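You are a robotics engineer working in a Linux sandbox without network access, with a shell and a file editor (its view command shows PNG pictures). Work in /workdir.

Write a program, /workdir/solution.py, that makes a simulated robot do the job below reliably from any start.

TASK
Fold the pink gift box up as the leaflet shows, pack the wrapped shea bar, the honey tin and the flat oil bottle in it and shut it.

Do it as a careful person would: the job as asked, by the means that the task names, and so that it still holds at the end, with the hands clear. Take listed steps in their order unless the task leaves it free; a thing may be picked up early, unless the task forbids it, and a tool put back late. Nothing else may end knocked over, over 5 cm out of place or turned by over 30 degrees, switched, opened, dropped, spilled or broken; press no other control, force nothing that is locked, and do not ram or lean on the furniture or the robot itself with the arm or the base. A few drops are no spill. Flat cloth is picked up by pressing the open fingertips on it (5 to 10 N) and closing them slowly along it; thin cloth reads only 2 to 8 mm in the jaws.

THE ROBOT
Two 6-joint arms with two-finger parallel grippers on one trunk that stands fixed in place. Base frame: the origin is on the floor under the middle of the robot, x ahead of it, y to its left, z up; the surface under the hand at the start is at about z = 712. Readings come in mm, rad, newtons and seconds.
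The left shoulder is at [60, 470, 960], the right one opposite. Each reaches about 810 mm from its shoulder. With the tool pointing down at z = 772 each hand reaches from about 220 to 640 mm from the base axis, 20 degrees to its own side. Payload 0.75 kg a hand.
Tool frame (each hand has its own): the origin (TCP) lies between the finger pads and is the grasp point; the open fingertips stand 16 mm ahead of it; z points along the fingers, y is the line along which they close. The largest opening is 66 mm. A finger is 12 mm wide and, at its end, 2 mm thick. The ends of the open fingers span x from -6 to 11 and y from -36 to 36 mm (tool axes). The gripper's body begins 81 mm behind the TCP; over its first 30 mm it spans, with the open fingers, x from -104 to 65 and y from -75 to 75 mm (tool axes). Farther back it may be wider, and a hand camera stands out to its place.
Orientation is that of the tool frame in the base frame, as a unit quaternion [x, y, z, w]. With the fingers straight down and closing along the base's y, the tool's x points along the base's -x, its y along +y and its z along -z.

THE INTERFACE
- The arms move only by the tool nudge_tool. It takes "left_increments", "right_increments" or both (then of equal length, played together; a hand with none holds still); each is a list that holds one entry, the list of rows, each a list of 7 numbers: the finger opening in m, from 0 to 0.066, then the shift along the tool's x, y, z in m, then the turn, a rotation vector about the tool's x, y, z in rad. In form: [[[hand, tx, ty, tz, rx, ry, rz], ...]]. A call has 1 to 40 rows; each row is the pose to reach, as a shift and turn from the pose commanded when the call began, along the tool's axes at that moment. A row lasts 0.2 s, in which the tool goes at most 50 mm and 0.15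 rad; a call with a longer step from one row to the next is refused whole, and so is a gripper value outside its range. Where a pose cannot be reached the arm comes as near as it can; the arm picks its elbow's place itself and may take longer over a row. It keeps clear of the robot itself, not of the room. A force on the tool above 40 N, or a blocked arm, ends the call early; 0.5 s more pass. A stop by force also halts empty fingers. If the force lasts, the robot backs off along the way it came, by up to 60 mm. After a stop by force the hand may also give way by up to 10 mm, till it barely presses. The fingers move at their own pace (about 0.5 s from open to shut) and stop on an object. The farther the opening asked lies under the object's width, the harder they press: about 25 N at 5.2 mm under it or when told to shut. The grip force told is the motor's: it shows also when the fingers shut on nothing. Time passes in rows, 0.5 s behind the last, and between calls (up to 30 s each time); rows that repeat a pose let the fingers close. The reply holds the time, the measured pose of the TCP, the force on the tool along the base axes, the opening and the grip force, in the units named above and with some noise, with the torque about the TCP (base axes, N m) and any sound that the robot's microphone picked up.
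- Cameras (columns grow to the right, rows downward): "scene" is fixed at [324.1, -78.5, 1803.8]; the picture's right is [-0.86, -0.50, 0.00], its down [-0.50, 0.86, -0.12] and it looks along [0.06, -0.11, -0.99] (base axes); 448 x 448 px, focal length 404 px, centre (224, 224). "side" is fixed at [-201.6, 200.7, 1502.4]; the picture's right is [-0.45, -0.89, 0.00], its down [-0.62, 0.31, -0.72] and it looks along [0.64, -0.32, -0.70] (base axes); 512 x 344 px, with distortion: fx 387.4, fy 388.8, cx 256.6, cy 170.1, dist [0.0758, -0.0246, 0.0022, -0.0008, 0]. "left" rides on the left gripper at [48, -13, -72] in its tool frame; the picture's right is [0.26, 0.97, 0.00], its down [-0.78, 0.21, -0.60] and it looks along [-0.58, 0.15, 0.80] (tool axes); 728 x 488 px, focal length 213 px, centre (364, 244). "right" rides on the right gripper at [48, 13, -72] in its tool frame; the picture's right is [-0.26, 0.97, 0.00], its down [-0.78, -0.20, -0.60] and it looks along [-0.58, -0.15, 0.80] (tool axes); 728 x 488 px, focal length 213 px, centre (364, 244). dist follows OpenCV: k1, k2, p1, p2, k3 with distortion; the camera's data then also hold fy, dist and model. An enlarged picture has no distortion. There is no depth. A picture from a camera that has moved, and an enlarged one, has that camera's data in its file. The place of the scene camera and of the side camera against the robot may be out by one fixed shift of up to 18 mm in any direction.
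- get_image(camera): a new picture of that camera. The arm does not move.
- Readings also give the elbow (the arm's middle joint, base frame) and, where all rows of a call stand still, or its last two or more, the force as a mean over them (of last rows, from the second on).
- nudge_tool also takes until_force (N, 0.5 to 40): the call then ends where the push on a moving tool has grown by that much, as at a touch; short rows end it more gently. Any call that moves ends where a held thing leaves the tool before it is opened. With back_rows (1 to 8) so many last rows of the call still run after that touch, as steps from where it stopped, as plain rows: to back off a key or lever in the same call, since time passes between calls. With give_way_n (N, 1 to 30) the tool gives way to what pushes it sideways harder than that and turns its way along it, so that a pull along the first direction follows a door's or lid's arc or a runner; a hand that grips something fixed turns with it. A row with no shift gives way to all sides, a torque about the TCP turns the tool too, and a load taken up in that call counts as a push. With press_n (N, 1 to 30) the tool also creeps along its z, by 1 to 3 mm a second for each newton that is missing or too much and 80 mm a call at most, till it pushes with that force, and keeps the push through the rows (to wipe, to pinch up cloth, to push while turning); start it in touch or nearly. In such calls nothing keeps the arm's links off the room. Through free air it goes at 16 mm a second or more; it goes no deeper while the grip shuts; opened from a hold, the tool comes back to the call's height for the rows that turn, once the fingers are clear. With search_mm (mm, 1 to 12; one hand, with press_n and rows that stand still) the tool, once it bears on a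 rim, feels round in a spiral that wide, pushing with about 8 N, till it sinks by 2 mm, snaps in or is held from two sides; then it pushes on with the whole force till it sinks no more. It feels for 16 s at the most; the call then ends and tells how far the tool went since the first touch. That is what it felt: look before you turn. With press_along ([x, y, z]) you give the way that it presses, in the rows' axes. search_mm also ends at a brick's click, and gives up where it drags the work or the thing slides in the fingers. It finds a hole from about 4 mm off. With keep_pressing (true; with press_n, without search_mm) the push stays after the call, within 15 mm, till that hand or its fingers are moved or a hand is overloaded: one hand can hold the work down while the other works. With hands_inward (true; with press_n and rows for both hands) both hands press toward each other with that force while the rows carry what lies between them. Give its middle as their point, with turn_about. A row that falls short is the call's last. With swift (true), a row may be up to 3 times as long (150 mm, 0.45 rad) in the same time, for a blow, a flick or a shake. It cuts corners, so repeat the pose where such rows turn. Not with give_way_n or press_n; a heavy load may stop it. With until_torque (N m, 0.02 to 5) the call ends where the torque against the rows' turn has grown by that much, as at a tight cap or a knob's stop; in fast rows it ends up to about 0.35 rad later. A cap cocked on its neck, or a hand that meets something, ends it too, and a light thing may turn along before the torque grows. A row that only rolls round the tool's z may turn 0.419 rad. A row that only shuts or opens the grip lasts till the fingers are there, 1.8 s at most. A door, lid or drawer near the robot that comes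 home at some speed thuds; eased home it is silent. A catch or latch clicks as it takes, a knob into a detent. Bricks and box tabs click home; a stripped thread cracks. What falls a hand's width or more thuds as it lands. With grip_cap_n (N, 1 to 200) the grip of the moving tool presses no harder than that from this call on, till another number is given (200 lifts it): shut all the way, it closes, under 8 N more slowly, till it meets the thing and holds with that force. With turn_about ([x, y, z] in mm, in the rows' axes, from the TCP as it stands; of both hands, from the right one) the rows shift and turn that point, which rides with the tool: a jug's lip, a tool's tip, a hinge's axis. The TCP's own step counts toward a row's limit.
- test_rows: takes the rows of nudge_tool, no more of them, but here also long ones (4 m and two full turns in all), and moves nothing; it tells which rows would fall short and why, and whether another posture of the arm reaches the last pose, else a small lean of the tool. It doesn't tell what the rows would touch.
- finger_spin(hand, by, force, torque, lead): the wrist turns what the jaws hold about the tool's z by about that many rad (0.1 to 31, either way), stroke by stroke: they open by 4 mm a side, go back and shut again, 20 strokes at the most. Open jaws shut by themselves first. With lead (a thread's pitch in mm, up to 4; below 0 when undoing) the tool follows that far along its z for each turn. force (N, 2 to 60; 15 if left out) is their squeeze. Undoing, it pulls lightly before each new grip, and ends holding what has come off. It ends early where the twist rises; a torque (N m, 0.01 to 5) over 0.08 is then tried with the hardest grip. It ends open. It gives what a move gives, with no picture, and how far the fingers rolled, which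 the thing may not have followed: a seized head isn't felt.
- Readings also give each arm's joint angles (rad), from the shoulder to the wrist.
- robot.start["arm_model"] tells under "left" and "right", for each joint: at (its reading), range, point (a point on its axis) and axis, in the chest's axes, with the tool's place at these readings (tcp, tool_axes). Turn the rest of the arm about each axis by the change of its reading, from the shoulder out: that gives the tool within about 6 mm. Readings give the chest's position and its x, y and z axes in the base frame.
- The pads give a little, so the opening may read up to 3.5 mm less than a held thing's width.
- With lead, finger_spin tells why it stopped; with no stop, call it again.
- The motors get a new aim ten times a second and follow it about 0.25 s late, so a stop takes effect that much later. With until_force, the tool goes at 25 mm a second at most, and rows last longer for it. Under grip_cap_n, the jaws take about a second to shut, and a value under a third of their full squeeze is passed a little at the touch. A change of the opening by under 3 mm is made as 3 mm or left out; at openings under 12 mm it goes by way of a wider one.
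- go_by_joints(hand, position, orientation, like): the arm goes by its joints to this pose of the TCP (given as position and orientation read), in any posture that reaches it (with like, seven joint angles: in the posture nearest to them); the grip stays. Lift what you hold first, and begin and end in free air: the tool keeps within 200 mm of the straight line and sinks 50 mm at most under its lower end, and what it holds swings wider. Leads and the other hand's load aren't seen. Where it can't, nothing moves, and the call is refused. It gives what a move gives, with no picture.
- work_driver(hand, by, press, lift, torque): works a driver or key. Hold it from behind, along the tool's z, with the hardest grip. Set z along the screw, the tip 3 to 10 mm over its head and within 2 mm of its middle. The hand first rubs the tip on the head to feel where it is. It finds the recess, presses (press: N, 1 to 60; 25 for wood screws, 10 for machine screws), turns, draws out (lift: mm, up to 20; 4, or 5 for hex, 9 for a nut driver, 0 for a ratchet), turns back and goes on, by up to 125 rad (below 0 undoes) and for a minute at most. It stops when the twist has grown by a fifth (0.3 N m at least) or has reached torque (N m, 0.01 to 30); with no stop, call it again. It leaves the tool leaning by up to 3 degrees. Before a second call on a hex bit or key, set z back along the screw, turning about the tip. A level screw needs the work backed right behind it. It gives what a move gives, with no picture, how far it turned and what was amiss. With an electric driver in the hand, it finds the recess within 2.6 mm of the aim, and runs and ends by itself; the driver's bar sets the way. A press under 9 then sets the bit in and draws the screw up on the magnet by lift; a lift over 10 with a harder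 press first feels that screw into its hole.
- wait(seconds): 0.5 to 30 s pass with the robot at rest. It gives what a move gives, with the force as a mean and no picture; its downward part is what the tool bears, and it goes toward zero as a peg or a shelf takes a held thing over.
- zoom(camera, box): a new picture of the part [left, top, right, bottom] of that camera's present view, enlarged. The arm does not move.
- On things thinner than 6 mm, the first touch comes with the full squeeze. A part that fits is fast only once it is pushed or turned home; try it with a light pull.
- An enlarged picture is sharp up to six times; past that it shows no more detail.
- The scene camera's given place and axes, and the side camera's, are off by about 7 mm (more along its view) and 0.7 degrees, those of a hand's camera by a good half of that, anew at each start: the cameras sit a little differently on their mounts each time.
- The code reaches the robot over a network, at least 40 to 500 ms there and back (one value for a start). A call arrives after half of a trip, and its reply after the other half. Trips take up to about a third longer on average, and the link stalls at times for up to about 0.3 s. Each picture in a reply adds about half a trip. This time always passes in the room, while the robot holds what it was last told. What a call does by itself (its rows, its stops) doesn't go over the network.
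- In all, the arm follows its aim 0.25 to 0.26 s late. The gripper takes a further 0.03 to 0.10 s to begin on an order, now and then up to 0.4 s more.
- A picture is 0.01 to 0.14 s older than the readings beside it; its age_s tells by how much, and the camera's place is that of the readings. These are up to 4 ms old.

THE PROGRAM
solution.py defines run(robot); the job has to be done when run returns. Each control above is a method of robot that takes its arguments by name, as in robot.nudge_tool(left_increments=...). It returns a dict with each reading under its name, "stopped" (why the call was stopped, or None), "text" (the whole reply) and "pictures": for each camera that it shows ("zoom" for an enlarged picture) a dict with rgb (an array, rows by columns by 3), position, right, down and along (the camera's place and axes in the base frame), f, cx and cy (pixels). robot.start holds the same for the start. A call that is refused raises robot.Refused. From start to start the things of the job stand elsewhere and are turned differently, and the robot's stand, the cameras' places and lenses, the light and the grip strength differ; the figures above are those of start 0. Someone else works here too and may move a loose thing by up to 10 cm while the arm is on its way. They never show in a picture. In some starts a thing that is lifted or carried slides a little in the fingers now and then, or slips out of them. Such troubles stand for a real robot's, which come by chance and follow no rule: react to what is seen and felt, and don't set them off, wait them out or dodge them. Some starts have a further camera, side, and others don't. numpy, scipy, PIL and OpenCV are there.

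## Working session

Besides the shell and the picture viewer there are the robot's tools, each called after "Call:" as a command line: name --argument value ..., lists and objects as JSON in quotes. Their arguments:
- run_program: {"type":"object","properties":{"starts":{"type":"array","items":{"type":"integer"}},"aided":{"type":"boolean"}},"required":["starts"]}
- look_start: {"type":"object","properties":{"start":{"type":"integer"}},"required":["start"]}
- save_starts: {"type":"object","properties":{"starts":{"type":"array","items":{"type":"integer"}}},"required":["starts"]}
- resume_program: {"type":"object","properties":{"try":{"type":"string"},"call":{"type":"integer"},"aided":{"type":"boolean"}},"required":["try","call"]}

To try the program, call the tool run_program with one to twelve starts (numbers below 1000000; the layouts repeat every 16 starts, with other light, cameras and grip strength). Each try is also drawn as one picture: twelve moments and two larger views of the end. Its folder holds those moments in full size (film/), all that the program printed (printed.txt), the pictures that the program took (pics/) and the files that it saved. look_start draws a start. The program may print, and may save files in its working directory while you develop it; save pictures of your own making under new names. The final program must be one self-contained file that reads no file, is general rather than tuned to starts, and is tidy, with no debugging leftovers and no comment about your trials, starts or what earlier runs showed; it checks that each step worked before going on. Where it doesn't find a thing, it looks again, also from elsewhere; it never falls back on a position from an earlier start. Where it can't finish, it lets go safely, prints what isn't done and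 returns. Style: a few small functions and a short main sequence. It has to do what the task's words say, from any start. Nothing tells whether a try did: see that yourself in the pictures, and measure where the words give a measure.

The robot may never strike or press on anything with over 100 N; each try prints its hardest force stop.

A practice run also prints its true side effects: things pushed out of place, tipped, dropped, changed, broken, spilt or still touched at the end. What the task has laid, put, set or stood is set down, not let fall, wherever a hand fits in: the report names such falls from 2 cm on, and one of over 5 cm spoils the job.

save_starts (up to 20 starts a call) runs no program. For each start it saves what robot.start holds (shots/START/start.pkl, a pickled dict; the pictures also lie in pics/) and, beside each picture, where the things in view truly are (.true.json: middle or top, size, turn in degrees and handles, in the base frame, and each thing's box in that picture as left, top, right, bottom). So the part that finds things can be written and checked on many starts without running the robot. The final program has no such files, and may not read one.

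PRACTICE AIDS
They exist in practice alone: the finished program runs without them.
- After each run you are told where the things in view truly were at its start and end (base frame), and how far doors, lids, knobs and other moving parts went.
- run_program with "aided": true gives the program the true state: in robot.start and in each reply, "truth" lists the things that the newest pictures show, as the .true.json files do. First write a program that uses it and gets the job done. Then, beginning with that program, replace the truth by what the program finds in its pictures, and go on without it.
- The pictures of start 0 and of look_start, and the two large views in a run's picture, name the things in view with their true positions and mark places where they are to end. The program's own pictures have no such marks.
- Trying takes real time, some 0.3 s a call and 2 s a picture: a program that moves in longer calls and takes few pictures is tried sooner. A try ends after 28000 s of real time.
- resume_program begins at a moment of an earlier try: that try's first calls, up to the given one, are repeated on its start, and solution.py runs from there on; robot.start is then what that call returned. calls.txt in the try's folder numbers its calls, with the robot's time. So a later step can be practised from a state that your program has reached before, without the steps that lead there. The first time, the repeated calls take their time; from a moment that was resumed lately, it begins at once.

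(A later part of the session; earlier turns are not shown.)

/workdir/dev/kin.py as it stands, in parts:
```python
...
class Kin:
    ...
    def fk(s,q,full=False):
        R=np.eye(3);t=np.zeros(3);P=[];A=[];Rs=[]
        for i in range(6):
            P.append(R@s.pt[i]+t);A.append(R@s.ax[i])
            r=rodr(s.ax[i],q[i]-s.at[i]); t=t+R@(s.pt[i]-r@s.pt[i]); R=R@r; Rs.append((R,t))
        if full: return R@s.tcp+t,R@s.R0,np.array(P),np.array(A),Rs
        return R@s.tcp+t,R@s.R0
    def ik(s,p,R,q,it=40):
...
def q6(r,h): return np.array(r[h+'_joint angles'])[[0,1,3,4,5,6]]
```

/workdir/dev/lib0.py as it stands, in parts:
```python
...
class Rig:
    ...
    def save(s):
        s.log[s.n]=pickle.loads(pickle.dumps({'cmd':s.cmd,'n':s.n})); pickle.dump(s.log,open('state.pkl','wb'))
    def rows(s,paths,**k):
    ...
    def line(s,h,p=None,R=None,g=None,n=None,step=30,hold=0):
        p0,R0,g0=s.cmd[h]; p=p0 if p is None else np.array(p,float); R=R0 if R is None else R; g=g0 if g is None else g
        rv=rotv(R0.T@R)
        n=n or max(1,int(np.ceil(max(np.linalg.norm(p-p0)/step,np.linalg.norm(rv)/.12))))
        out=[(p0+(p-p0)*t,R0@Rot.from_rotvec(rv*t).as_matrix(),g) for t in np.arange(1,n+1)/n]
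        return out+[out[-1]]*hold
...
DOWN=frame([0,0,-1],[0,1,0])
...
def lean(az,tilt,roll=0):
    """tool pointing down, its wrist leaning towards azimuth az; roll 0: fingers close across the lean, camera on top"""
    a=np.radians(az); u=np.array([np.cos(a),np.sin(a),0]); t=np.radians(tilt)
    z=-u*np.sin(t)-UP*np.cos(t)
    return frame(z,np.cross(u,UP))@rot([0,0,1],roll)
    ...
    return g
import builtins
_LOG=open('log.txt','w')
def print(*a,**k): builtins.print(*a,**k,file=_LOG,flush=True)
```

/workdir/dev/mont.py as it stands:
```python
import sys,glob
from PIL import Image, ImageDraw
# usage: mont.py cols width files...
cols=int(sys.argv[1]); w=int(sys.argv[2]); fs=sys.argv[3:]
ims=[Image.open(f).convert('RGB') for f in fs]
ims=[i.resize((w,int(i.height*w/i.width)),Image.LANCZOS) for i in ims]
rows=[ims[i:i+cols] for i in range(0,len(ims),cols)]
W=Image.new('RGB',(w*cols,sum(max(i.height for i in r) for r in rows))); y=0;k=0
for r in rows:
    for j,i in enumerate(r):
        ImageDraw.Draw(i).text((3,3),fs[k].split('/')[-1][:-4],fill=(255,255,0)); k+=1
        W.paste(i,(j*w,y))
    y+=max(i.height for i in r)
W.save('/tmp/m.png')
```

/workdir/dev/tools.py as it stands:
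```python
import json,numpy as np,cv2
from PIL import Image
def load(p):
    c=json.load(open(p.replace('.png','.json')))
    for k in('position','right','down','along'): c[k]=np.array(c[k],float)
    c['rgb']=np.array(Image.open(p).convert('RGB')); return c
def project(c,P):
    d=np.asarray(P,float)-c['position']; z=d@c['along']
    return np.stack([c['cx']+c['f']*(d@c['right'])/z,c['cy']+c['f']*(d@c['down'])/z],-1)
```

Call:
run_program --starts '[15,3]' --aided true

```text
start 15: the program ran to its end; ended at 222 s after 110 calls; force stops 0; side effects: none; picture: runs/006_start15/film.png
truly, at the start (base frame, mm): pink gift box middle [432.0, -93.0, 713.0], turned 178.0 degrees; wrapped shea bar middle [586.0, 116.0, 722.0], turned -154.0 degrees; pink gift box inside top [432.0, -94.0, 715.0], turned 178.0 degrees; honey tin middle [274.0, 125.0, 722.0], turned -2.0 degrees; flat oil bottle middle [470.0, 131.0, 721.0], turned 162.0 degrees; pink gift box right side middle [321.0, -88.0, 713.0], turned to 0.0 degrees (shut 90.0, open 0.0); pink gift box right front ear middle [325.0, 9.0, 713.0], turned to -0.0 degrees (shut 90.0, open 0.0); pink gift box right back ear middle [317.0, -183.0, 713.0], turned to 0.0 degrees (shut 90.0, open 0.0); pink gift box front wall middle [436.0, 3.0, 713.0], turned to -0.0 degrees (shut 90.0, open 0.0); pink gift box back wall middle [428.0, -188.0, 713.0], turned to -0.0 degrees (shut 90.0, open 0.0); pink gift box wall top middle [437.0, 30.0, 713.0], turned to -0.0 degrees (shut 90.0, open 0.0); pink gift box inner wall middle [438.0, 57.0, 713.0], turned to 0.0 degrees (shut 90.0, open 0.0); pink gift box right lid wing middle [324.0, -278.0, 713.0], turned to 0.0 degrees (shut 90.0, open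 0.0); pink gift box left side middle [542.0, -97.0, 713.0], turned to 0.0 degrees (shut 90.0, open 0.0); blue dish middle [396.0, 270.0, 719.0], turned 0.0 degrees; pink gift box lid middle [424.0, -279.0, 713.0], turned to -0.0 degrees (shut 90.0, open 0.0)
truly, at the end (base frame, mm): pink gift box middle [432.0, -93.0, 713.0], turned 178.0 degrees; wrapped shea bar middle [586.0, 116.0, 722.0], turned -154.0 degrees; pink gift box inside top [432.0, -94.0, 715.0], turned 178.0 degrees; honey tin middle [274.0, 125.0, 722.0], turned -2.0 degrees; flat oil bottle middle [470.0, 131.0, 721.0], turned 162.0 degrees; beeswax candle middle [296.0, 385.0, 732.0], turned 0.0 degrees; red candle cup middle [296.0, 465.0, 727.0], turned 0.0 degrees; white bowl middle [456.0, 400.0, 744.0], turned 0.0 degrees; pink gift box lid flap middle [421.0, -365.0, 713.0], turned to 0.0 degrees (shut 90.0, open 0.0); pink gift box right lid wing middle [324.0, -278.0, 713.0], turned to 0.0 degrees (shut 90.0, open 0.0); blue dish middle [396.0, 270.0, 719.0], turned 0.0 degrees; pink gift box lid middle [424.0, -279.0, 713.0], turned to -0.0 degrees (shut 90.0, open 0.0); pink gift box right back ear middle [317.0, -183.0, 713.0], turned to 0.0 degrees (shut 90.0, open 0.0); copper spoon middle [296.0, 608.0, 720.0], turned 90.0 degrees; leaflet middle [553.0, -608.0, 845.0], turned -171.0 degrees; warmer base middle [446.0, 590.0, 722.0], turned -90.0 degrees
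truly, parts that move: pink gift box right side turns from 90 (shut) to 0 (open) degrees: 0 at the start, 0 to 0 on the way, 0 at the end; pink gift box right front ear turns from 90 (shut) to 0 (open) degrees: -0 at the start, -0 to -0 on the way, -0 at the end; pink gift box right back ear turns from 90 (shut) to 0 (open) degrees: 0 at the start, 0 to 0 on the way, 0 at the end; pink gift box front wall turns from 90 (shut) to 0 (open) degrees: -0 at the start, -0 to -0 on the way, -0 at the end; pink gift box back wall turns from 90 (shut) to 0 (open) degrees: -0 at the start, -0 to -0 on the way, -0 at the end; pink gift box wall top turns from 90 (shut) to 0 (open) degrees: -0 at the start, -0 to -0 on the way, -0 at the end; pink gift box inner wall turns from 90 (shut) to 0 (open) degrees: 0 at the start, 0 to 0 on the way, 0 at the end; pink gift box right lid wing turns from 90 (shut) to 0 (open) degrees: 0 at the start, 0 to 0 on the way, 0 at the end

start 3: the program ran to its end; ended at 201 s after 110 calls; force stops 0; side effects: none; picture: runs/006_start3/film.png
truly, at the start (base frame, mm): pink gift box middle [354.0, -92.0, 713.0], turned 180.0 degrees; wrapped shea bar middle [573.0, 36.0, 722.0], turned 21.0 degrees; pink gift box inside top [354.0, -93.0, 715.0], turned 180.0 degrees; honey tin middle [335.0, 146.0, 722.0], turned -177.0 degrees; flat oil bottle middle [488.0, 104.0, 721.0], turned 157.0 degrees; blue dish middle [346.0, 270.0, 719.0], turned 0.0 degrees; white bowl middle [406.0, 400.0, 744.0], turned 0.0 degrees; beeswax candle middle [246.0, 385.0, 732.0], turned 0.0 degrees; pink gift box inner wall middle [355.0, 59.0, 713.0], turned to 0.0 degrees (shut 90.0, open 0.0); pink gift box back wall middle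 [354.0, -187.0, 713.0], turned to -0.0 degrees (shut 90.0, open 0.0); pink gift box wall top middle [355.0, 32.0, 713.0], turned to -0.0 degrees (shut 90.0, open 0.0); pink gift box right side middle [243.0, -91.0, 713.0], turned to 0.0 degrees (shut 90.0, open 0.0); pink gift box front wall middle [355.0, 4.0, 713.0], turned to -0.0 degrees (shut 90.0, open 0.0); pink gift box right back ear middle [243.0, -186.0, 713.0], turned to 0.0 degrees (shut 90.0, open 0.0); pink gift box left side middle [465.0, -92.0, 713.0], turned to 0.0 degrees (shut 90.0, open 0.0); pink gift box right front ear middle [244.0, 6.0, 713.0], turned to -0.0 degrees (shut 90.0, open 0.0)
truly, at the end (base frame, mm): pink gift box middle [354.0, -92.0, 713.0], turned 180.0 degrees; wrapped shea bar middle [573.0, 36.0, 722.0], turned 21.0 degrees; pink gift box inside top [354.0, -93.0, 715.0], turned 180.0 degrees; honey tin middle [335.0, 146.0, 722.0], turned -177.0 degrees; flat oil bottle middle [488.0, 104.0, 721.0], turned 157.0 degrees; beeswax candle middle [246.0, 385.0, 732.0], turned 0.0 degrees; white bowl middle [406.0, 400.0, 744.0], turned 0.0 degrees; red candle cup middle [246.0, 465.0, 727.0], turned 0.0 degrees; pink gift box lid flap middle [353.0, -364.0, 713.0], turned to 0.0 degrees (shut 90.0, open 0.0); blue dish middle [346.0, 270.0, 719.0], turned 0.0 degrees; pink gift box right lid wing middle [253.0, -280.0, 713.0], turned to 0.0 degrees (shut 90.0, open 0.0); pink gift box lid middle [353.0, -278.0, 713.0], turned to -0.0 degrees (shut 90.0, open 0.0); leaflet middle [483.0, -609.0, 845.0], turned -171.0 degrees; pink gift box left lid wing middle [453.0, -281.0, 713.0], turned to 0.0 degrees (shut 90.0, open 0.0); warmer base middle [396.0, 590.0, 722.0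], turned -90.0 degrees; pink gift box back wall middle [354.0, -187.0, 713.0], turned to -0.0 degrees (shut 90.0, open 0.0)
truly, parts that move: pink gift box inner wall turns from 90 (shut) to 0 (open) degrees: 0 at the start, 0 to 0 on the way, 0 at the end; pink gift box back wall turns from 90 (shut) to 0 (open) degrees: -0 at the start, -0 to -0 on the way, -0 at the end; pink gift box wall top turns from 90 (shut) to 0 (open) degrees: -0 at the start, -0 to -0 on the way, -0 at the end; pink gift box right side turns from 90 (shut) to 0 (open) degrees: 0 at the start, 0 to 0 on the way, 0 at the end; pink gift box front wall turns from 90 (shut) to 0 (open) degrees: -0 at the start, -0 to -0 on the way, -0 at the end; pink gift box right back ear turns from 90 (shut) to 0 (open) degrees: 0 at the start, 0 to 0 on the way, 0 at the end; pink gift box left side turns from 90 (shut) to 0 (open) degrees: 0 at the start, 0 to 0 on the way, 0 at the end; pink gift box right front ear turns from 90 (shut) to 0 (open) degrees: -0 at the start, -0 to -0 on the way, -0 at the end
```

```bash
cd /workdir; ls runs; python3 dev/mont.py 4 364 $(ls runs/006*15/pics/*right.png | sed -n 2,9p) $(ls runs/006*3/pics/*left.png | sed -n 2,9p)
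```

```text
002_start0
003_start15
004_start15
005_start15
005_start3
006_start15
006_start3
```

View /tmp/m.png

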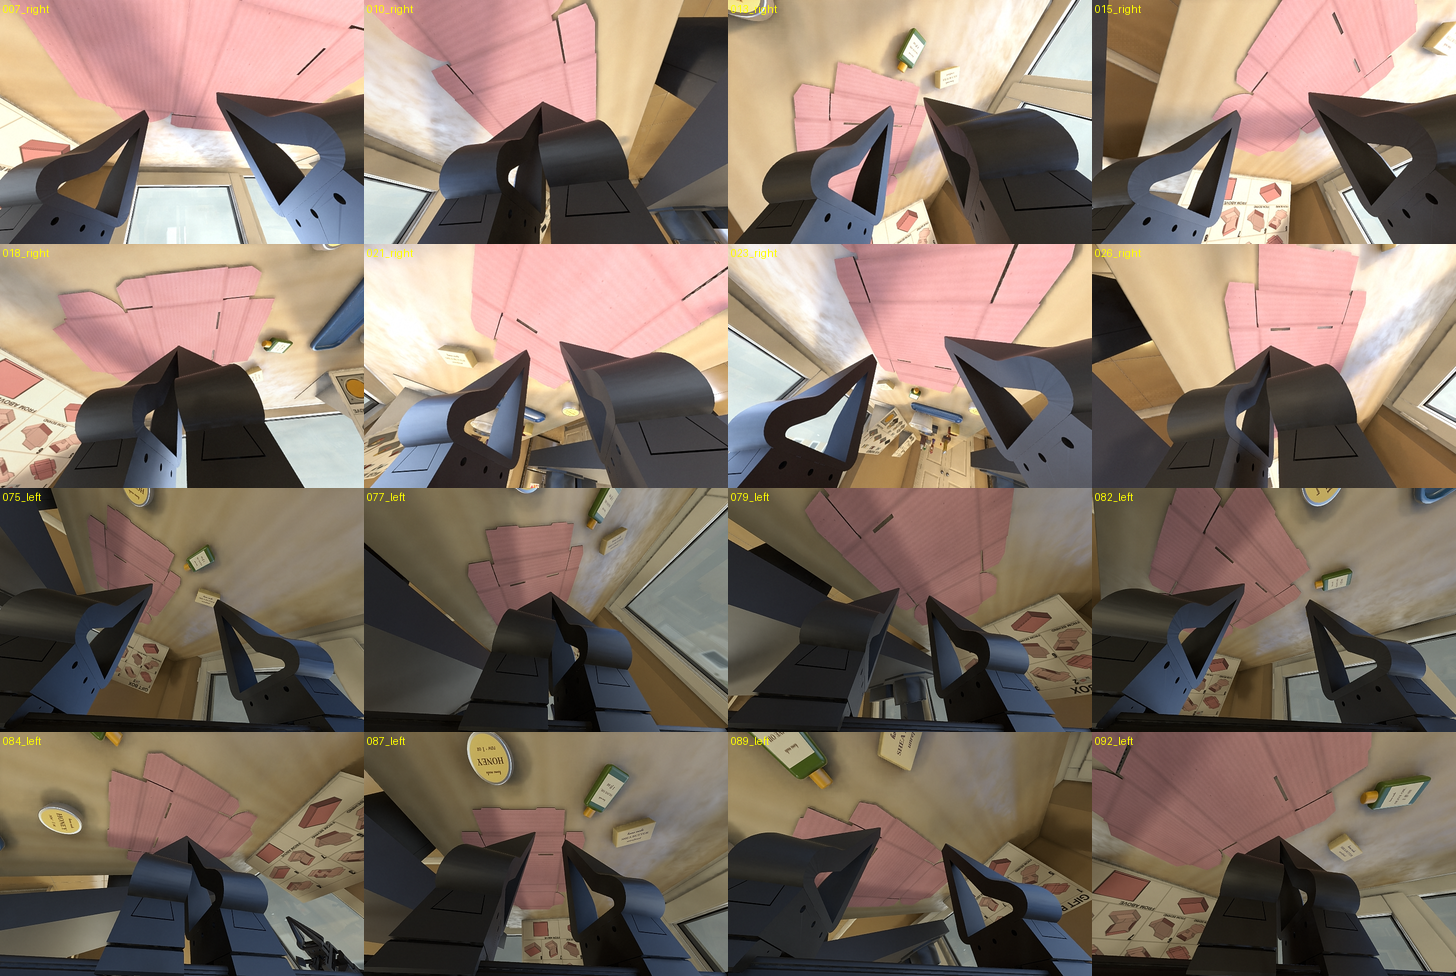

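```bash
cd /workdir; cat > dev/pnp.py <<'E'
import numpy as np,cv2
from scipy.spatial.transform import Rotation as Rot
from scipy.ndimage import map_coordinates
from tools import project
HALF=[(0,-172.5),(29.5,-172.5),(31,-175.5),(63.5,-175.5),(65,-172.5),(80.7,-172.5),(83.3,-126.7),(83.5,-120),(89.5,-120),(89.5,-128),(122.8,-128),(132.8,-108),(132.8,-69.5),(134.8,-69.5),(134.8,69),(132.8,69),(132.8,104.5),(122.8,124.3),(89.5,124.3),(89.5,120),(83,120),(83,126.5),(90,129.5),(97,134.5),(104,141.5),(113,155),(121.5,170),(121.5,232),(83,247.5),(83,254),(77,254),(66,294.5),(0,294.5)]
OUT=np.array(HALF+[(-x,y) for x,y in HALF[-2:0:-1]])
SLOT=np.array([(29.5,-67.2),(29.5,-62.7),(65.5,-62.7),(65.5,-67.2)])
def samples(poly,step=4,minlen=7):
    P=[];N=[];I=[]
    for i,(a,b) in enumerate(zip(poly,np.roll(poly,-1,0))):
        L=np.linalg.norm(b-a)
        if L<minlen: continue
        d=(b-a)/L;n=max(1,int((L-3)/step))
        for t in (np.arange(n)+.5)/n: P.append(a+d*(1.5+t*(L-3)));N.append([d[1],-d[0]]);I.append(i)
    return np.array(P),np.array(N),np.array(I)
def pinkness(rgb):
    l=np.log(cv2.GaussianBlur(rgb.astype(np.float32),(0,0),.7)+8)
    return l[...,0]+l[...,2]-2*l[...,1], l
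def feat(rgb):
    f,l=pinkness(rgb); m=(f>.15)&(l[...,0]-l[...,1]>.15)&(l[...,2]-l[...,1]>-.18)&(l[...,0]>np.log(60))
    return f,l,m
def moved(c,x):
    R=Rot.from_rotvec(x[3:]).as_matrix(); d=dict(c); d['position']=c['position']+x[:3]
    for k in('right','down','along'): d[k]=R@c[k]
    return d
def find_edges(c,F,P,Pn,w):
    f,l,m=F; uv=project(c,P); t=project(c,P+np.cross(Pn,[0,0,1]))-uv; n=np.c_[-t[:,1],t[:,0]]; n/=np.linalg.norm(n,axis=1)[:,None]
    n*=np.sign(((project(c,P+Pn)-uv)*n).sum(1))[:,None]
    H,W=f.shape; ok=(uv>6).all(1)&(uv[:,0]<W-6)&(uv[:,1]<H-6)&((P-c['position'])@c['along']>20)
    s=np.arange(-w-3,w+3.01,.5); S=uv[:,None]+s[None,:,None]*n[:,None]-.5
    g=lambda a:map_coordinates(a,[S[...,1],S[...,0]],order=1,mode='nearest')
    ff,mm,rr,gg=g(f),g(m.astype(np.float32)),g(l[...,0]),g(l[...,0]-l[...,2])
    d=(ff[:,4:-8]-ff[:,8:-4])*(mm[:,:-12]>.5)*(mm[:,12:]<.5)*((rr[:,12:]>rr[:,:-12]-.55))
    k=d.argmax(1); i=np.arange(len(P)); ok&=(d[i,k]>.06)&(k>0)&(k<d.shape[1]-1)
    k=np.clip(k,1,d.shape[1]-2); a,b,e=d[i,k-1],d[i,k],d[i,k+1]; off=s[k+6]+.25*(a-e)/np.minimum(a-2*b+e,-1e-6)
    return ok,uv+off[:,None]*n,n
def pnp(c,bc,yaw):
    a=np.radians(yaw);Rb=Rot.from_rotvec([0,0,a]).as_matrix()
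    p,n,I=samples(OUT); P=np.c_[p,np.zeros(len(p))]@Rb.T+[bc[0],bc[1],715]; Pn=np.c_[n,np.zeros(len(p))]@Rb.T
    F=feat(c['rgb']); x=np.zeros(6); prior=1/np.array([15,15,15,.08,.08,.08])
    for w in(30,30,20,20,12,8,5,3,3,3):
        ok,uv,n=find_edges(moved(c,x),F,P,Pn,w)
        if ok.sum()<20: return None
        res=lambda x:((project(moved(c,x),P[ok])-uv[ok])*n[ok]).sum(1)
        for _ in range(3):
            r=res(x);J=np.stack([(res(x+e)-r)/e.sum() for e in np.diag([.1]*3+[1e-4]*3)],1)
            wt=1/(1+(r/(w/5))**2)/max(w/4,1)**2; Hs=J.T@(J*wt[:,None])+np.diag(prior**2)
            x=x-np.linalg.solve(Hs,J.T@(wt*r)+prior**2*x)
    return x,Hs,ok,uv,n,res(x),P,I
E
cat > dev/cal1.py <<'E'
import sys,pickle;sys.path.insert(0,'/workdir/dev')
from pnp import *
np.set_printoptions(precision=1,suppress=True,linewidth=200)
for run in sys.argv[1:]:
    data,am,b=pickle.load(open(f'runs/{run}/cal.pkl','rb'));out=[]
    for h,c,r in data:
        o=pnp(c,b['centre'],b['yaw'])
        if o is None: print(h,'none');continue
        x,Hs,ok,uv,n,res,P,I=o;sd=np.sqrt(np.diag(np.linalg.inv(Hs)))
        if r:
            Rr=Rot.from_rotvec(x[3:]).as_matrix();p=np.array(r[h+'_position']);R=Rot.from_quat(r[h+'_orientation']).as_matrix()
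            tipp=p+16*R[:,2];dt=c['position']+x[:3]+Rr@(tipp-c['position'])-tipp
            if len(out)%3==0: print(h,ok.sum(),'%.2f'%np.median(abs(res)),x[:3],np.degrees(x[3:]),'tip',dt,'sd',sd[:3].max().round(1))
        else: print(h,ok.sum(),x[:3],np.degrees(x[3:]))
        out.append((h,c,r,o))
    pickle.dump((out,am,b),open(f'/tmp/{run}.pkl','wb'))
E
python3 dev/cal1.py 006_start15 006_start3
```

```text
scene 308 [-6.7 14.8 10.5] [ 0.1 -0.  -0.3]
scene 299 [-8.2 13.6 10.6] [ 0.2 -0.1 -0.3]
right 119 0.14 [-4.2 -0.2 -3.1] [ 1.2 -1.   0.5] tip [-3.3  1.7 -1.6] sd 3.3
right 222 0.23 [-0.4  0.1  2.1] [1.1 0.3 0.8] tip [-0.8  2.5  1.7] sd 0.7
right 134 0.16 [-0.9  0.9  3.3] [1.1 0.5 0.9] tip [-1.1  3.   2.3] sd 0.9
right 100 0.17 [-2.1 -0.1 -1.5] [ 1.1 -0.8  0.3] tip [-1.5  1.5  0.2] sd 0.8
right 72 0.11 [-3.8 -0.6  3.9] [ 1.7 -0.4  0.7] tip [-3.1  2.6  3.9] sd 3.1
right 109 0.26 [-1.5 -1.8 -2.1] [ 1.4 -0.6  0.6] tip [-1.2  0.5 -0.7] sd 2.0
right 154 0.21 [-1.6  0.4  2.5] [1.2 0.1 0.6] tip [-1.8  2.7  2.6] sd 0.7
right 142 0.23 [0.6 1.1 1.6] [0.7 0.4 0.5] tip [-0.3  2.6  1.8] sd 0.6
right 114 0.19 [-5.1  0.9 -0.2] [ 1.  -1.   0.4] tip [-4.   2.5  1.1] sd 1.7
left 156 0.17 [-5.2 -1.5  1.4] [ 3.9 -1.5 -3.3] tip [-3.8 -0.2  2.5] sd 1.1
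left 225 0.14 [4.6 1.3 4.2] [ 3.  -0.9 -4.9] tip [-0.9  5.8  0.1] sd 0.8
left 164 0.14 [4.9 3.6 7.1] [ 3.4 -0.5 -4.4] tip [2.1 7.2 4.4] sd 1.4
left 151 0.19 [-5.   3.3  1.7] [ 3.4 -1.1 -3.2] tip [-5.6  6.2  0.1] sd 1.0
left 229 0.14 [5.2 2.6 8.8] [ 3.5 -2.4 -3.4] tip [3.9 4.5 6.1] sd 1.0
left 184 0.17 [3.5 3.5 6.9] [ 3.3 -0.8 -4.1] tip [0.8 8.7 3.7] sd 0.8
left 189 0.15 [-2.   1.9  5.2] [ 3.4 -1.4 -3.6] tip [-1.4  3.5  5.1] sd 0.9
left 186 0.20 [-3.1  0.5  4.7] [ 3.6 -1.4 -2.6] tip [-1.4  2.3  6.2] sd 0.5
scene 308 [-21.4   1.3  -1. ] [ 0.2 -0.9  0.7]
scene 290 [-18.1   2.   -1.8] [ 0.1 -0.8  0.7]
right 131 0.20 [ 1.6 -4.4 -2.8] [ 0.9  0.3 -2.2] tip [-0.1 -4.7 -3.5] sd 2.0
right 57 0.11 [-0.2  7.8 -2.4] [ 0.7 -0.2 -2.3] tip [ 2.4  9.4 -1.9] sd 6.2
right 93 0.16 [ 3.8  3.7 -2.6] [ 0.7 -0.1 -2.6] tip [ 6.7  2.8 -1.8] sd 1.0
right 170 0.22 [-1.1 -3.4 -3. ] [ 1.3  0.9 -2.2] tip [-3.  -3.2 -4.1] sd 0.6
right 92 0.20 [ 3.4  1.9 -1.9] [ 1.6 -0.3 -2.5] tip [ 5.3  0.5 -0.5] sd 1.4
right 124 0.14 [ 1.8  7.  -1.8] [-0.   0.  -2.4] tip [ 4.8  7.7 -1.8] sd 1.9
right 77 0.22 [-9.2  7.6  8.8] [ 0.7 -2.2 -2.6] tip [-3.2  8.8  9.4] sd 3.5
right 166 0.15 [-0.5 -4.  -2.4] [ 0.9  0.4 -2.4] tip [-2.3 -4.5 -3.2] sd 1.3
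right 154 0.14 [-1.9 -2.7 -3.2] [ 1.2  0.4 -2.2] tip [-3.7 -2.7 -4.2] sd 1.2
left 176 0.21 [-2.4  3.8  6.6] [-2.3 -0.   1.7] tip [-0.5  0.   9. ] sd 1.0
left 175 0.15 [-7.2  4.1  5.1] [-2.1 -0.8  1.8] tip [-4.1  1.   7.3] sd 0.8
left 201 0.18 [-10.5  -6.2   9.3] [-2.4  0.   1.8] tip [-9.8 -8.  10.2] sd 0.5
left 189 0.16 [-5.6  7.5  4.1] [-2.  -0.8  2.4] tip [-1.4  5.9  7.1] sd 0.8
left 214 0.11 [-3.7  9.   5.6] [-1.6 -1.4  2.5] tip [1.  6.  6.9] sd 1.1
left 205 0.13 [-6.9  8.1  4.2] [-2.  -1.   2.2] tip [-2.7  6.3  7.3] sd 1.1
left 172 0.22 [-2.3  3.2  7.2] [-2.3 -0.2  1.4] tip [-0.9 -0.9  8.9] sd 0.8
left 137 0.21 [-7.6 -6.   9.4] [-2.1 -0.3  2.1] tip [-6.5 -7.6 10.2] sd 0.6
```

```bash
cd /workdir; cat > dev/cal2.py <<'E'
import sys,pickle;sys.path.insert(0,'/workdir/dev')
from pnp import *
from kin import *
np.set_printoptions(precision=2,suppress=True,linewidth=200)
def design(K,r,h,c,terms,prev=None):
    q=q6(r,h);p,R,P,A,Rs=K.fk(q,True);cp=c['position']
    J=np.vstack([np.cross(A,cp-P).T,A.T])
    # gravity torques: lumps at upper arm, forearm, hand
    lumps=[(1,.8,(P[1]+P[2])/2+.2*(P[2]-P[1])),(2,.4,P[2]+.35*(P[4]-P[2])),(3,.45,P[2]+.85*(P[4]-P[2])),(5,.7,p-110*R[:,2]-15*R[:,0])]
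    tau=np.array([sum(np.cross(x-P[i],[0,0,-9.81*m])@A[i]/1000 for k,m,x in lumps if k>=i) for i in range(6)])
    cols=[J*np.radians(1)]
    if 'cam' in terms: cols.append(np.block([[R,np.zeros((3,3))],[np.zeros((3,3)),R*np.radians(1)]]))
    if 'sag' in terms: cols.append((J*tau)[:,1:5]*np.radians(1))
    if 'gain' in terms: cols.append(J*(q-K.at)*np.radians(1))
    if 'back' in terms: cols.append(J*np.sign(q-q6(prev,h))*np.radians(1) if prev else J*0)
    if 'base' in terms: cols.append(np.vstack([np.c_[np.eye(3),np.cross(np.eye(3),cp-P[1]).T*np.radians(1)],np.c_[np.zeros((3,3)),np.eye(3)*np.radians(1)]]))
    return np.hstack(cols),tau
if __name__=='__main__':
  for run in sys.argv[1:]:
    out,am,b=pickle.load(open(f'/tmp/{run}.pkl','rb'))
    for h in('left','right'):
        K=Kin(am[h]);D=[d for d in out if d[0]==h]
        for terms in(['cam'],['cam','sag'],['cam','sag','base'],['cam','sag','base','back'],['cam','sag','base','gain']):
            As=[];bs=[];Ms=[];prev=None
            for _,c,r,o in D:
                M,tau=design(K,r,h,c,terms,prev);prev=r;L=np.linalg.cholesky(np.linalg.inv(np.linalg.inv(o[1])*.5+np.diag([.3]*3+[.001]*3)**2)).T
                As.append(L@M);bs.append(L@o[0]);Ms.append((M,L))
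            A=np.vstack(As);y=np.concatenate(bs);w=np.ones(len(y))
            for _ in range(5):
                x=np.linalg.solve(A.T@(A*w[:,None])+np.eye(A.shape[1])*.1,A.T@(w*y));e=y-A@x;w=np.repeat(1/(1+(e.reshape(-1,6)**2).mean(1)/4),6)
            E=np.array([o[0]-M@x for (M,L),(_,c,r,o) in zip(Ms,D)])
            print(run,h,terms,'chi %.2f'%np.median(np.sqrt((e.reshape(-1,6)**2).mean(1))),'med',np.median(abs(E[:,:3]),0),np.degrees(np.median(abs(E[:,3:]),0)))
            if len(terms)>=2 and 'gain' not in terms:print('     ',x[:6],x[6:12],x[12:16],x[16:])
E
python3 dev/cal2.py 006_start15 006_start3
```

```text
006_start15 left ['cam'] chi 2.07 med [1.13 1.04 0.85] [0.14 0.26 0.11]
006_start15 left ['cam', 'sag'] chi 2.03 med [1.24 0.93 0.87] [0.17 0.27 0.09]
      [ 0.74  1.15 -0.99 -3.16  2.17 -2.8 ] [ 3.38 -1.71 -5.92  0.15  0.29 -0.94] [-0.03 -0.14 -0.52  0.04] []
006_start15 left ['cam', 'sag', 'base'] chi 1.01 med [0.67 0.4  0.41] [0.04 0.1  0.08]
      [ 0.34  0.28 -0.69 -3.23  1.89 -0.82] [ 4.88 -1.27 -4.56 -0.11  0.18  1.12] [-0.02  0.11  0.21  0.23] [ 3.97 -4.15  2.99 -0.01  0.48 -0.34]
006_start15 left ['cam', 'sag', 'base', 'back'] chi 0.95 med [0.65 0.37 0.41] [0.04 0.11 0.09]
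      [ 0.35  0.34 -0.72 -3.25  1.87 -0.75] [ 4.93 -1.21 -4.66 -0.1   0.18  1.19] [-0.03  0.11  0.09  0.25] [-0.01  0.   -0.   -0.02  0.01  0.01  3.91 -4.04  3.16 -0.01  0.49 -0.35]
006_start15 left ['cam', 'sag', 'base', 'gain'] chi 0.90 med [0.54 0.25 0.4 ] [0.05 0.11 0.09]
006_start15 right ['cam'] chi 1.92 med [1.44 0.81 1.56] [0.15 0.33 0.12]
006_start15 right ['cam', 'sag'] chi 1.82 med [1.4  0.66 1.63] [0.15 0.36 0.09]
      [ 0.04 -0.8   0.32  0.7  -0.91 -1.28] [ 0.33  0.84  1.92 -0.09  0.02  0.41] [ 0.02  0.11  0.55 -0.06] []
006_start15 right ['cam', 'sag', 'base'] chi 1.06 med [1.04 0.73 0.53] [0.11 0.28 0.08]
      [ 0.07 -0.85  0.05  0.29 -0.66 -0.08] [ 0.43  0.52  2.37  0.11 -0.04 -0.56] [ 0.02 -0.07 -0.33  0.27] [-0.46 -3.54  2.04 -0.05  0.96  0.07]
006_start15 right ['cam', 'sag', 'base', 'back'] chi 0.99 med [1.02 0.77 0.52] [0.1  0.27 0.07]
      [ 0.07 -0.85  0.08  0.29 -0.65 -0.06] [ 0.44  0.51  2.29  0.11 -0.05 -0.59] [ 0.02 -0.09 -0.25  0.3 ] [-0.    0.01 -0.    0.   -0.   -0.03 -0.47 -3.58  1.84 -0.05  0.97  0.07]
006_start15 right ['cam', 'sag', 'base', 'gain'] chi 1.11 med [1.04 0.75 0.55] [0.13 0.28 0.07]
006_start3 left ['cam'] chi 2.08 med [0.88 1.43 0.59] [0.12 0.14 0.06]
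006_start3 left ['cam', 'sag'] chi 2.09 med [0.65 1.22 0.58] [0.09 0.14 0.06]
      [ 0.14 -1.54  0.91  0.98 -2.39  1.24] [ 4.58 -5.87 -3.87 -0.06  0.14 -0.23] [0.04 0.14 0.82 0.2 ] []
006_start3 left ['cam', 'sag', 'base'] chi 0.92 med [0.71 0.23 0.46] [0.06 0.12 0.07]
      [-0.32 -0.54 -0.03  0.71 -2.06  1.23] [ 4.86 -4.04 -6.07 -0.    0.18  0.4 ] [0.02 0.06 0.11 0.14] [-9.43 -1.9  -0.87 -0.18  0.22  0.32]
006_start3 left ['cam', 'sag', 'base', 'back'] chi 0.85 med [0.7  0.22 0.43] [0.06 0.13 0.07]
      [-0.33 -0.45  0.01  0.7  -2.06  1.2 ] [ 4.85 -4.04 -6.1  -0.01  0.19  0.4 ] [0.01 0.04 0.05 0.17] [-0.    0.02  0.01 -0.01  0.02  0.   -9.56 -2.01 -0.8  -0.17  0.24  0.33]
006_start3 left ['cam', 'sag', 'base', 'gain'] chi 0.76 med [0.67 0.22 0.37] [0.05 0.11 0.06]
006_start3 right ['cam'] chi 1.17 med [0.5  0.59 0.37] [0.08 0.13 0.11]
006_start3 right ['cam', 'sag'] chi 1.00 med [0.53 0.52 0.36] [0.06 0.12 0.08]
      [ 0.22 -0.55  0.12  0.08 -0.51 -0.  ] [-3.15 -4.39  5.21  0.09  0.12  2.65] [0.02 0.05 0.53 0.01] []
006_start3 right ['cam', 'sag', 'base'] chi 0.81 med [0.59 0.29 0.31] [0.06 0.1  0.09]
      [ 0.09 -0.63 -0.01  0.   -0.33  0.42] [-3.21 -4.71  4.47  0.11  0.14  2.23] [ 0.02 -0.04 -0.1  -0.12] [-1.1  -1.14 -0.75 -0.15  0.29  0.09]
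006_start3 right ['cam', 'sag', 'base', 'back'] chi 0.76 med [0.61 0.33 0.31] [0.07 0.09 0.1 ]
      [ 0.09 -0.65 -0.02  0.01 -0.32  0.48] [-3.24 -4.74  4.54  0.12  0.13  2.17] [ 0.03 -0.04  0.09 -0.09] [-0.   -0.01  0.01  0.01  0.01 -0.04 -1.14 -1.16 -0.75 -0.13  0.27  0.09]
006_start3 right ['cam', 'sag', 'base', 'gain'] chi 0.78 med [0.62 0.29 0.32] [0.07 0.09 0.09]
```

```bash
cd /workdir; python3 - <<'E'
import pickle,numpy as np,sys
from PIL import Image,ImageDraw
sys.path.insert(0,'dev')
from tools import *
from scipy.spatial.transform import Rotation as Rot
W=Image.new('RGB',(1440,900));k=0
for run in('006_start15','006_start3'):
  out,am,b=pickle.load(open(f'/tmp/{run}.pkl','rb'))
  for h in('left','right'):
    _,c,r,o=[d for d in out if d[0]==h][3]
    p=np.array(r[h+'_position']);R=Rot.from_quat(r[h+'_orientation']).as_matrix();w=r[h+'_gripper_width']
    print(h,w,c['f'],(c['position']-p)@R,c['right']@R,c['down']@R,c['along']@R)
    im=Image.fromarray(c['rgb']).crop((270,160,470,260)).resize((720,360),Image.BICUBIC);d=ImageDraw.Draw(im)
    for sg in(-1,1):
        q=(project(c,[p+R@[x,sg*w/2,16] for x in(-2,7.5)])-[270,160])*3.6;d.line([tuple(x) for x in q],fill=(0,255,0))
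    W.paste(im,((k%2)*720,(k//2)*360));k+=1
W.crop((0,0,1440,720)).save('/tmp/m.png')
# finger profile from the scene camera
o=[]
for f,Rm in(('023',np.array([[0,1,0],[0,0,1],[1,0,0.]])),('026',np.array([[-1,0,0],[0,0,1],[0,1,0.]]))):
    c=load(f'runs/003_start15/pics/{f}_zoom.png');c['position']=c['position']+[-8,14,10]
    u,v=np.meshgrid(np.arange(-200*3,40*3)/3,np.arange(-110*3,110*3)/3)
    P=np.array([400.5,-99,846])+u[...,None]*[0,1,0]+v[...,None]*([1,0,0] if f=='023' else [-1,0,0]);uv=project(c,P).astype(np.float32)
    im=cv2.remap(c['rgb'],uv[...,0],uv[...,1],cv2.INTER_CUBIC);im=(255*(im/255)**.6).astype(np.uint8)
    for t in range(-200,40,20): cv2.line(im,((t+200)*3,0),((t+200)*3,660),(0,255,0) if t else (255,0,0))
    for t in range(-100,110,20): cv2.line(im,(0,(t+110)*3),(720,(t+110)*3),(0,255,0) if t else (255,0,0))
    o.append(im)
Image.fromarray(np.vstack([np.array(Image.open('/tmp/m.png')),np.hstack(o)])).save('/tmp/m.png')
E
```

```text
left 65.9 213.3 [ 48.06900134 -12.07915974 -72.47389192] [ 0.25777785  0.96620524 -0.00133211] [-0.77542038  0.20598595 -0.59696312] [-0.57643393  0.15494763  0.80234934]
right 65.9 213.3 [ 48.50587718  13.40511789 -72.65757148] [-0.25399646  0.96721508 -0.00108246] [-0.77515231 -0.2042693  -0.59796957] [-0.57855448 -0.15097366  0.80155787]
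left 66.1 213.3 [ 48.51688603 -13.72222139 -72.5166354 ] [0.25713093 0.966344   0.00149684] [-0.77497703  0.20707553 -0.59699748] [-0.57735221  0.15229188  0.80221229]
right 66.1 213.3 [ 48.28364104  13.27160082 -72.53140437] [-2.57226355e-01  9.66313303e-01  6.72804329e-04] [-0.7760178  -0.20610261 -0.59614297] [-0.57604502 -0.15383099  0.80278696]
```

View /tmp/m.png

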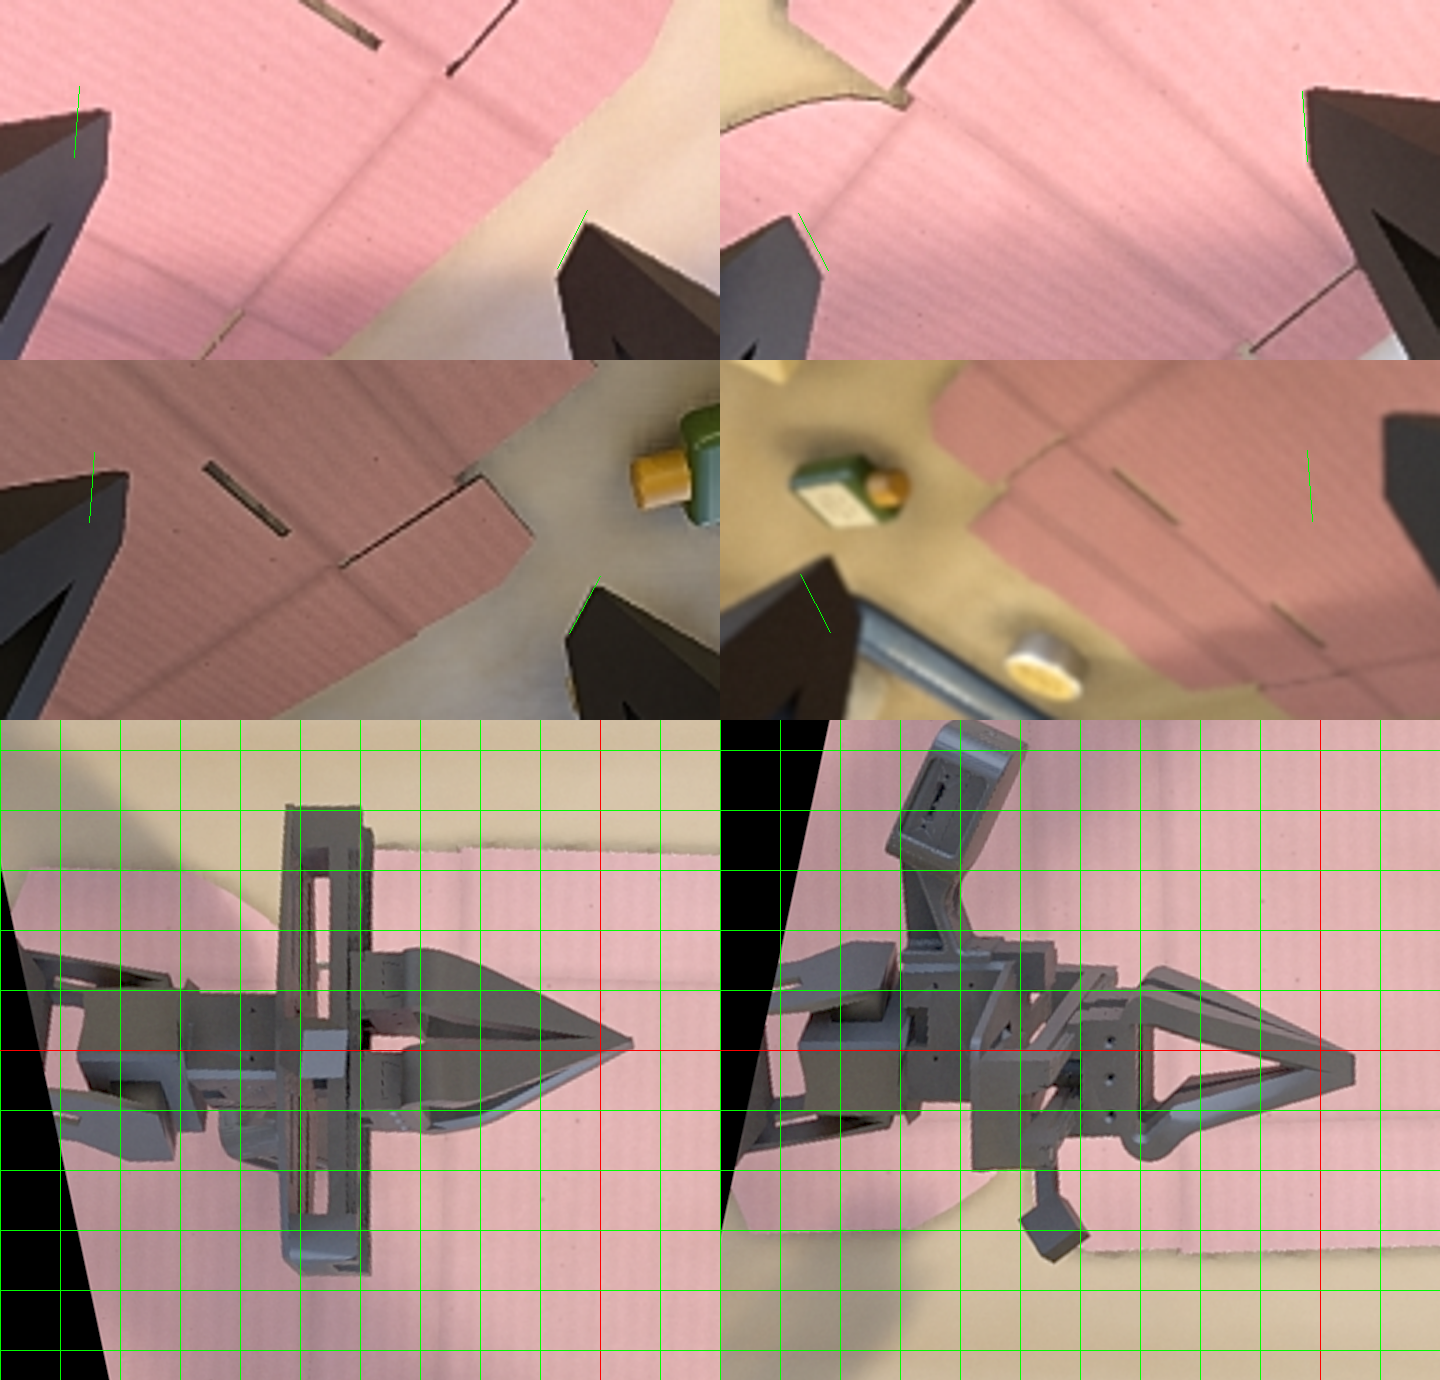

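```bash
cd /workdir; cat > dev/cal3.py <<'E'
import sys,pickle;sys.path.insert(0,'/workdir/dev')
from cal2 import *
def calib(run):
    out,am,b=pickle.load(open(f'/tmp/{run}.pkl','rb'));res={}
    for h in('left','right'):
        K=Kin(am[h]);D=[d for d in out if d[0]==h];As=[];bs=[]
        for _,c,r,o in D:
            M,tau=design(K,r,h,c,['cam','base']);L=np.linalg.cholesky(np.linalg.inv(np.linalg.inv(o[1])*.5+np.diag([.3]*3+[.001]*3)**2)).T
            As.append(L@M);bs.append(L@o[0])
        A=np.vstack(As);y=np.concatenate(bs);w=np.ones(len(y));pr=1/np.array([1,1,1,2,2,2,4,4,4,.4,.4,.4,4,4,4,.3,.3,.3])**2
        for _ in range(5):
            x=np.linalg.solve(A.T@(A*w[:,None])+np.diag(pr),A.T@(w*y));e=y-A@x;w=np.repeat(1/(1+(e.reshape(-1,6)**2).mean(1)/4),6)
        res[h]=x
    return res,am
def true_pose(K,x,p,R,q):
    q,_=K.ik(p,R,q);_,_,P,A,_=K.fk(q,True)
    dp=np.cross(A,p-P).T@np.radians(x[:6])+x[12:15]+np.cross(np.radians(x[15:18]),p-P[1]);dr=A.T@np.radians(x[:6])+np.radians(x[15:18])
    return p+dp,Rot.from_rotvec(dr).as_matrix()@R
if __name__=='__main__':
    exec(open('dev/lib0.py').read().split('import builtins')[0])
    np.set_printoptions(precision=2)
    X,am=calib('006_start15');print(X)
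    for h,p,R in(('left',[422.1,-43.2,738.2],lean(100,35)),('right',[273.9,-117.7,729.9],lean(-110,30)),('right',[297,-115.3,732.3],lean(-110,30)),('right',[399.8,-98.1,729.6],DOWN)):
        K=Kin(am[h]);pt,Rt=true_pose(K,X[h],np.array(p),R,K.at);print(h,pt-p,[pt+Rt@[x,0,16] for x in(-2,8)])
E
python3 dev/cal3.py
```

```text
{'left': array([ 0.63,  0.01, -0.34, -3.23,  1.98, -1.86,  4.74, -2.04, -5.14, -0.09,  0.2 ,  0.09,  3.97, -4.29,  2.1 ,  0.04,  0.51, -0.06]), 'right': array([ 0.13, -0.37, -0.15,  0.32, -0.71, -0.64,  0.31,  0.99,  2.5 ,  0.1 , -0.03, -0.03, -0.54, -3.56,  2.64,  0.14,  0.73,  0.01])}
left [-7.24 -4.   -4.19] [array([416.06, -57.47, 721.64]), array([415.49, -49.08, 716.23])]
right [-3.    1.94  5.12] [array([ 274.07, -106.32,  722.35]), array([ 271.16, -114.38,  717.19])]
right [-1.43 -2.31  2.97] [array([ 298.87, -108.49,  722.4 ]), array([ 295.93, -116.64,  717.41])]
right [-1.66  2.11  3.11] [array([400.11, -95.62, 716.72]), array([390.11, -95.73, 716.73])]
```

```bash
cd /workdir; cat > dev/fr.py <<'E'
import sys,pickle;sys.path.insert(0,'/workdir/dev')
from cal2 import *
for run in('006_start15','006_start3'):
    data,am,b=pickle.load(open(f'runs/{run}/cal.pkl','rb'));st=pickle.load(open(f'runs/{run}/state.pkl','rb'))
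    for h in('right','left'):
        K=Kin(am[h]);rows=[];cm=[]
        for n in sorted(st):
            c=st[n]['cmd'][h]
            if not cm or np.linalg.norm(c[0]-cm[-1][0])>1: cm.append(c)
        for hh,c,r in data:
            if hh!=h: continue
            p=np.array(r[h+'_position']);R=Rot.from_quat(r[h+'_orientation']).as_matrix()
            i=np.argmin([np.linalg.norm(x[0]-p)+100*np.linalg.norm(x[1]-R) for x in cm]);q=q6(r,h)
            qm,_=K.ik(p,R,q);qc,_=K.ik(cm[i][0],cm[i][1],q)
            t=.9;Rp=cm[i-1][1]@Rot.from_rotvec(t*Rot.from_matrix(cm[i-1][1].T@cm[i][1]).as_rotvec()).as_matrix()
            qp,_=K.ik(cm[i-1][0]*(1-t)+cm[i][0]*t,Rp,qc)
            rows.append(np.r_[np.degrees(qm-qc),np.degrees(qc-qp),design(K,r,h,c,[])[1]])
        A=np.array(rows);print(run,h)
        for j in range(6):
            m=abs(A[:,6+j])>.25;X=np.c_[np.ones(m.sum()),np.sign(A[m,6+j]),A[m,12+j]*(j in(1,2,4))];x=np.linalg.lstsq(X,A[m,j],rcond=None)[0];print('  ',j,x,'res %.2f'%(A[m,j]-X@x).std(),m.sum())
E
python3 dev/fr.py
```

```text
006_start15 right
   0 [-0.03 -0.24  0.  ] res 0.16 22
   1 [-0.84 -0.7   0.13] res 0.14 23
   2 [ 0.39 -0.47 -0.1 ] res 0.24 25
   3 [ 0.37 -0.22  0.  ] res 0.41 24
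   4 [ 0.22 -0.2  -1.14] res 0.28 26
   5 [-0.17 -0.41  0.  ] res 0.41 25
006_start15 left
   0 [-0.02 -0.21  0.  ] res 0.14 21
   1 [-1.93 -0.78  0.32] res 0.21 19
   2 [ 4.9  -0.47 -1.59] res 0.49 24
   3 [-0.3  -0.16  0.  ] res 0.37 25
   4 [ 0.3  -0.02  0.8 ] res 0.42 24
   5 [ 0.16 -0.33  0.  ] res 0.32 26
006_start3 right
   0 [ 0.   -0.18  0.  ] res 0.16 22
   1 [ 0.1  -0.62  0.02] res 0.27 23
   2 [ 0.19 -0.4  -0.09] res 0.39 23
   3 [0.19 0.   0.  ] res 0.50 22
   4 [ 0.12 -0.09 -0.3 ] res 0.24 23
   5 [-0.24 -0.26  0.  ] res 0.48 26
006_start3 left
   0 [-0.05 -0.16  0.  ] res 0.15 18
   1 [-1.6  -0.74  0.28] res 0.42 22
   2 [ 3.23 -0.27 -1.09] res 0.82 25
   3 [-0.57 -0.08  0.  ] res 0.27 26
   4 [0.23 0.04 0.97] res 0.54 25
   5 [ 0.13 -0.25  0.  ] res 0.31 26
```

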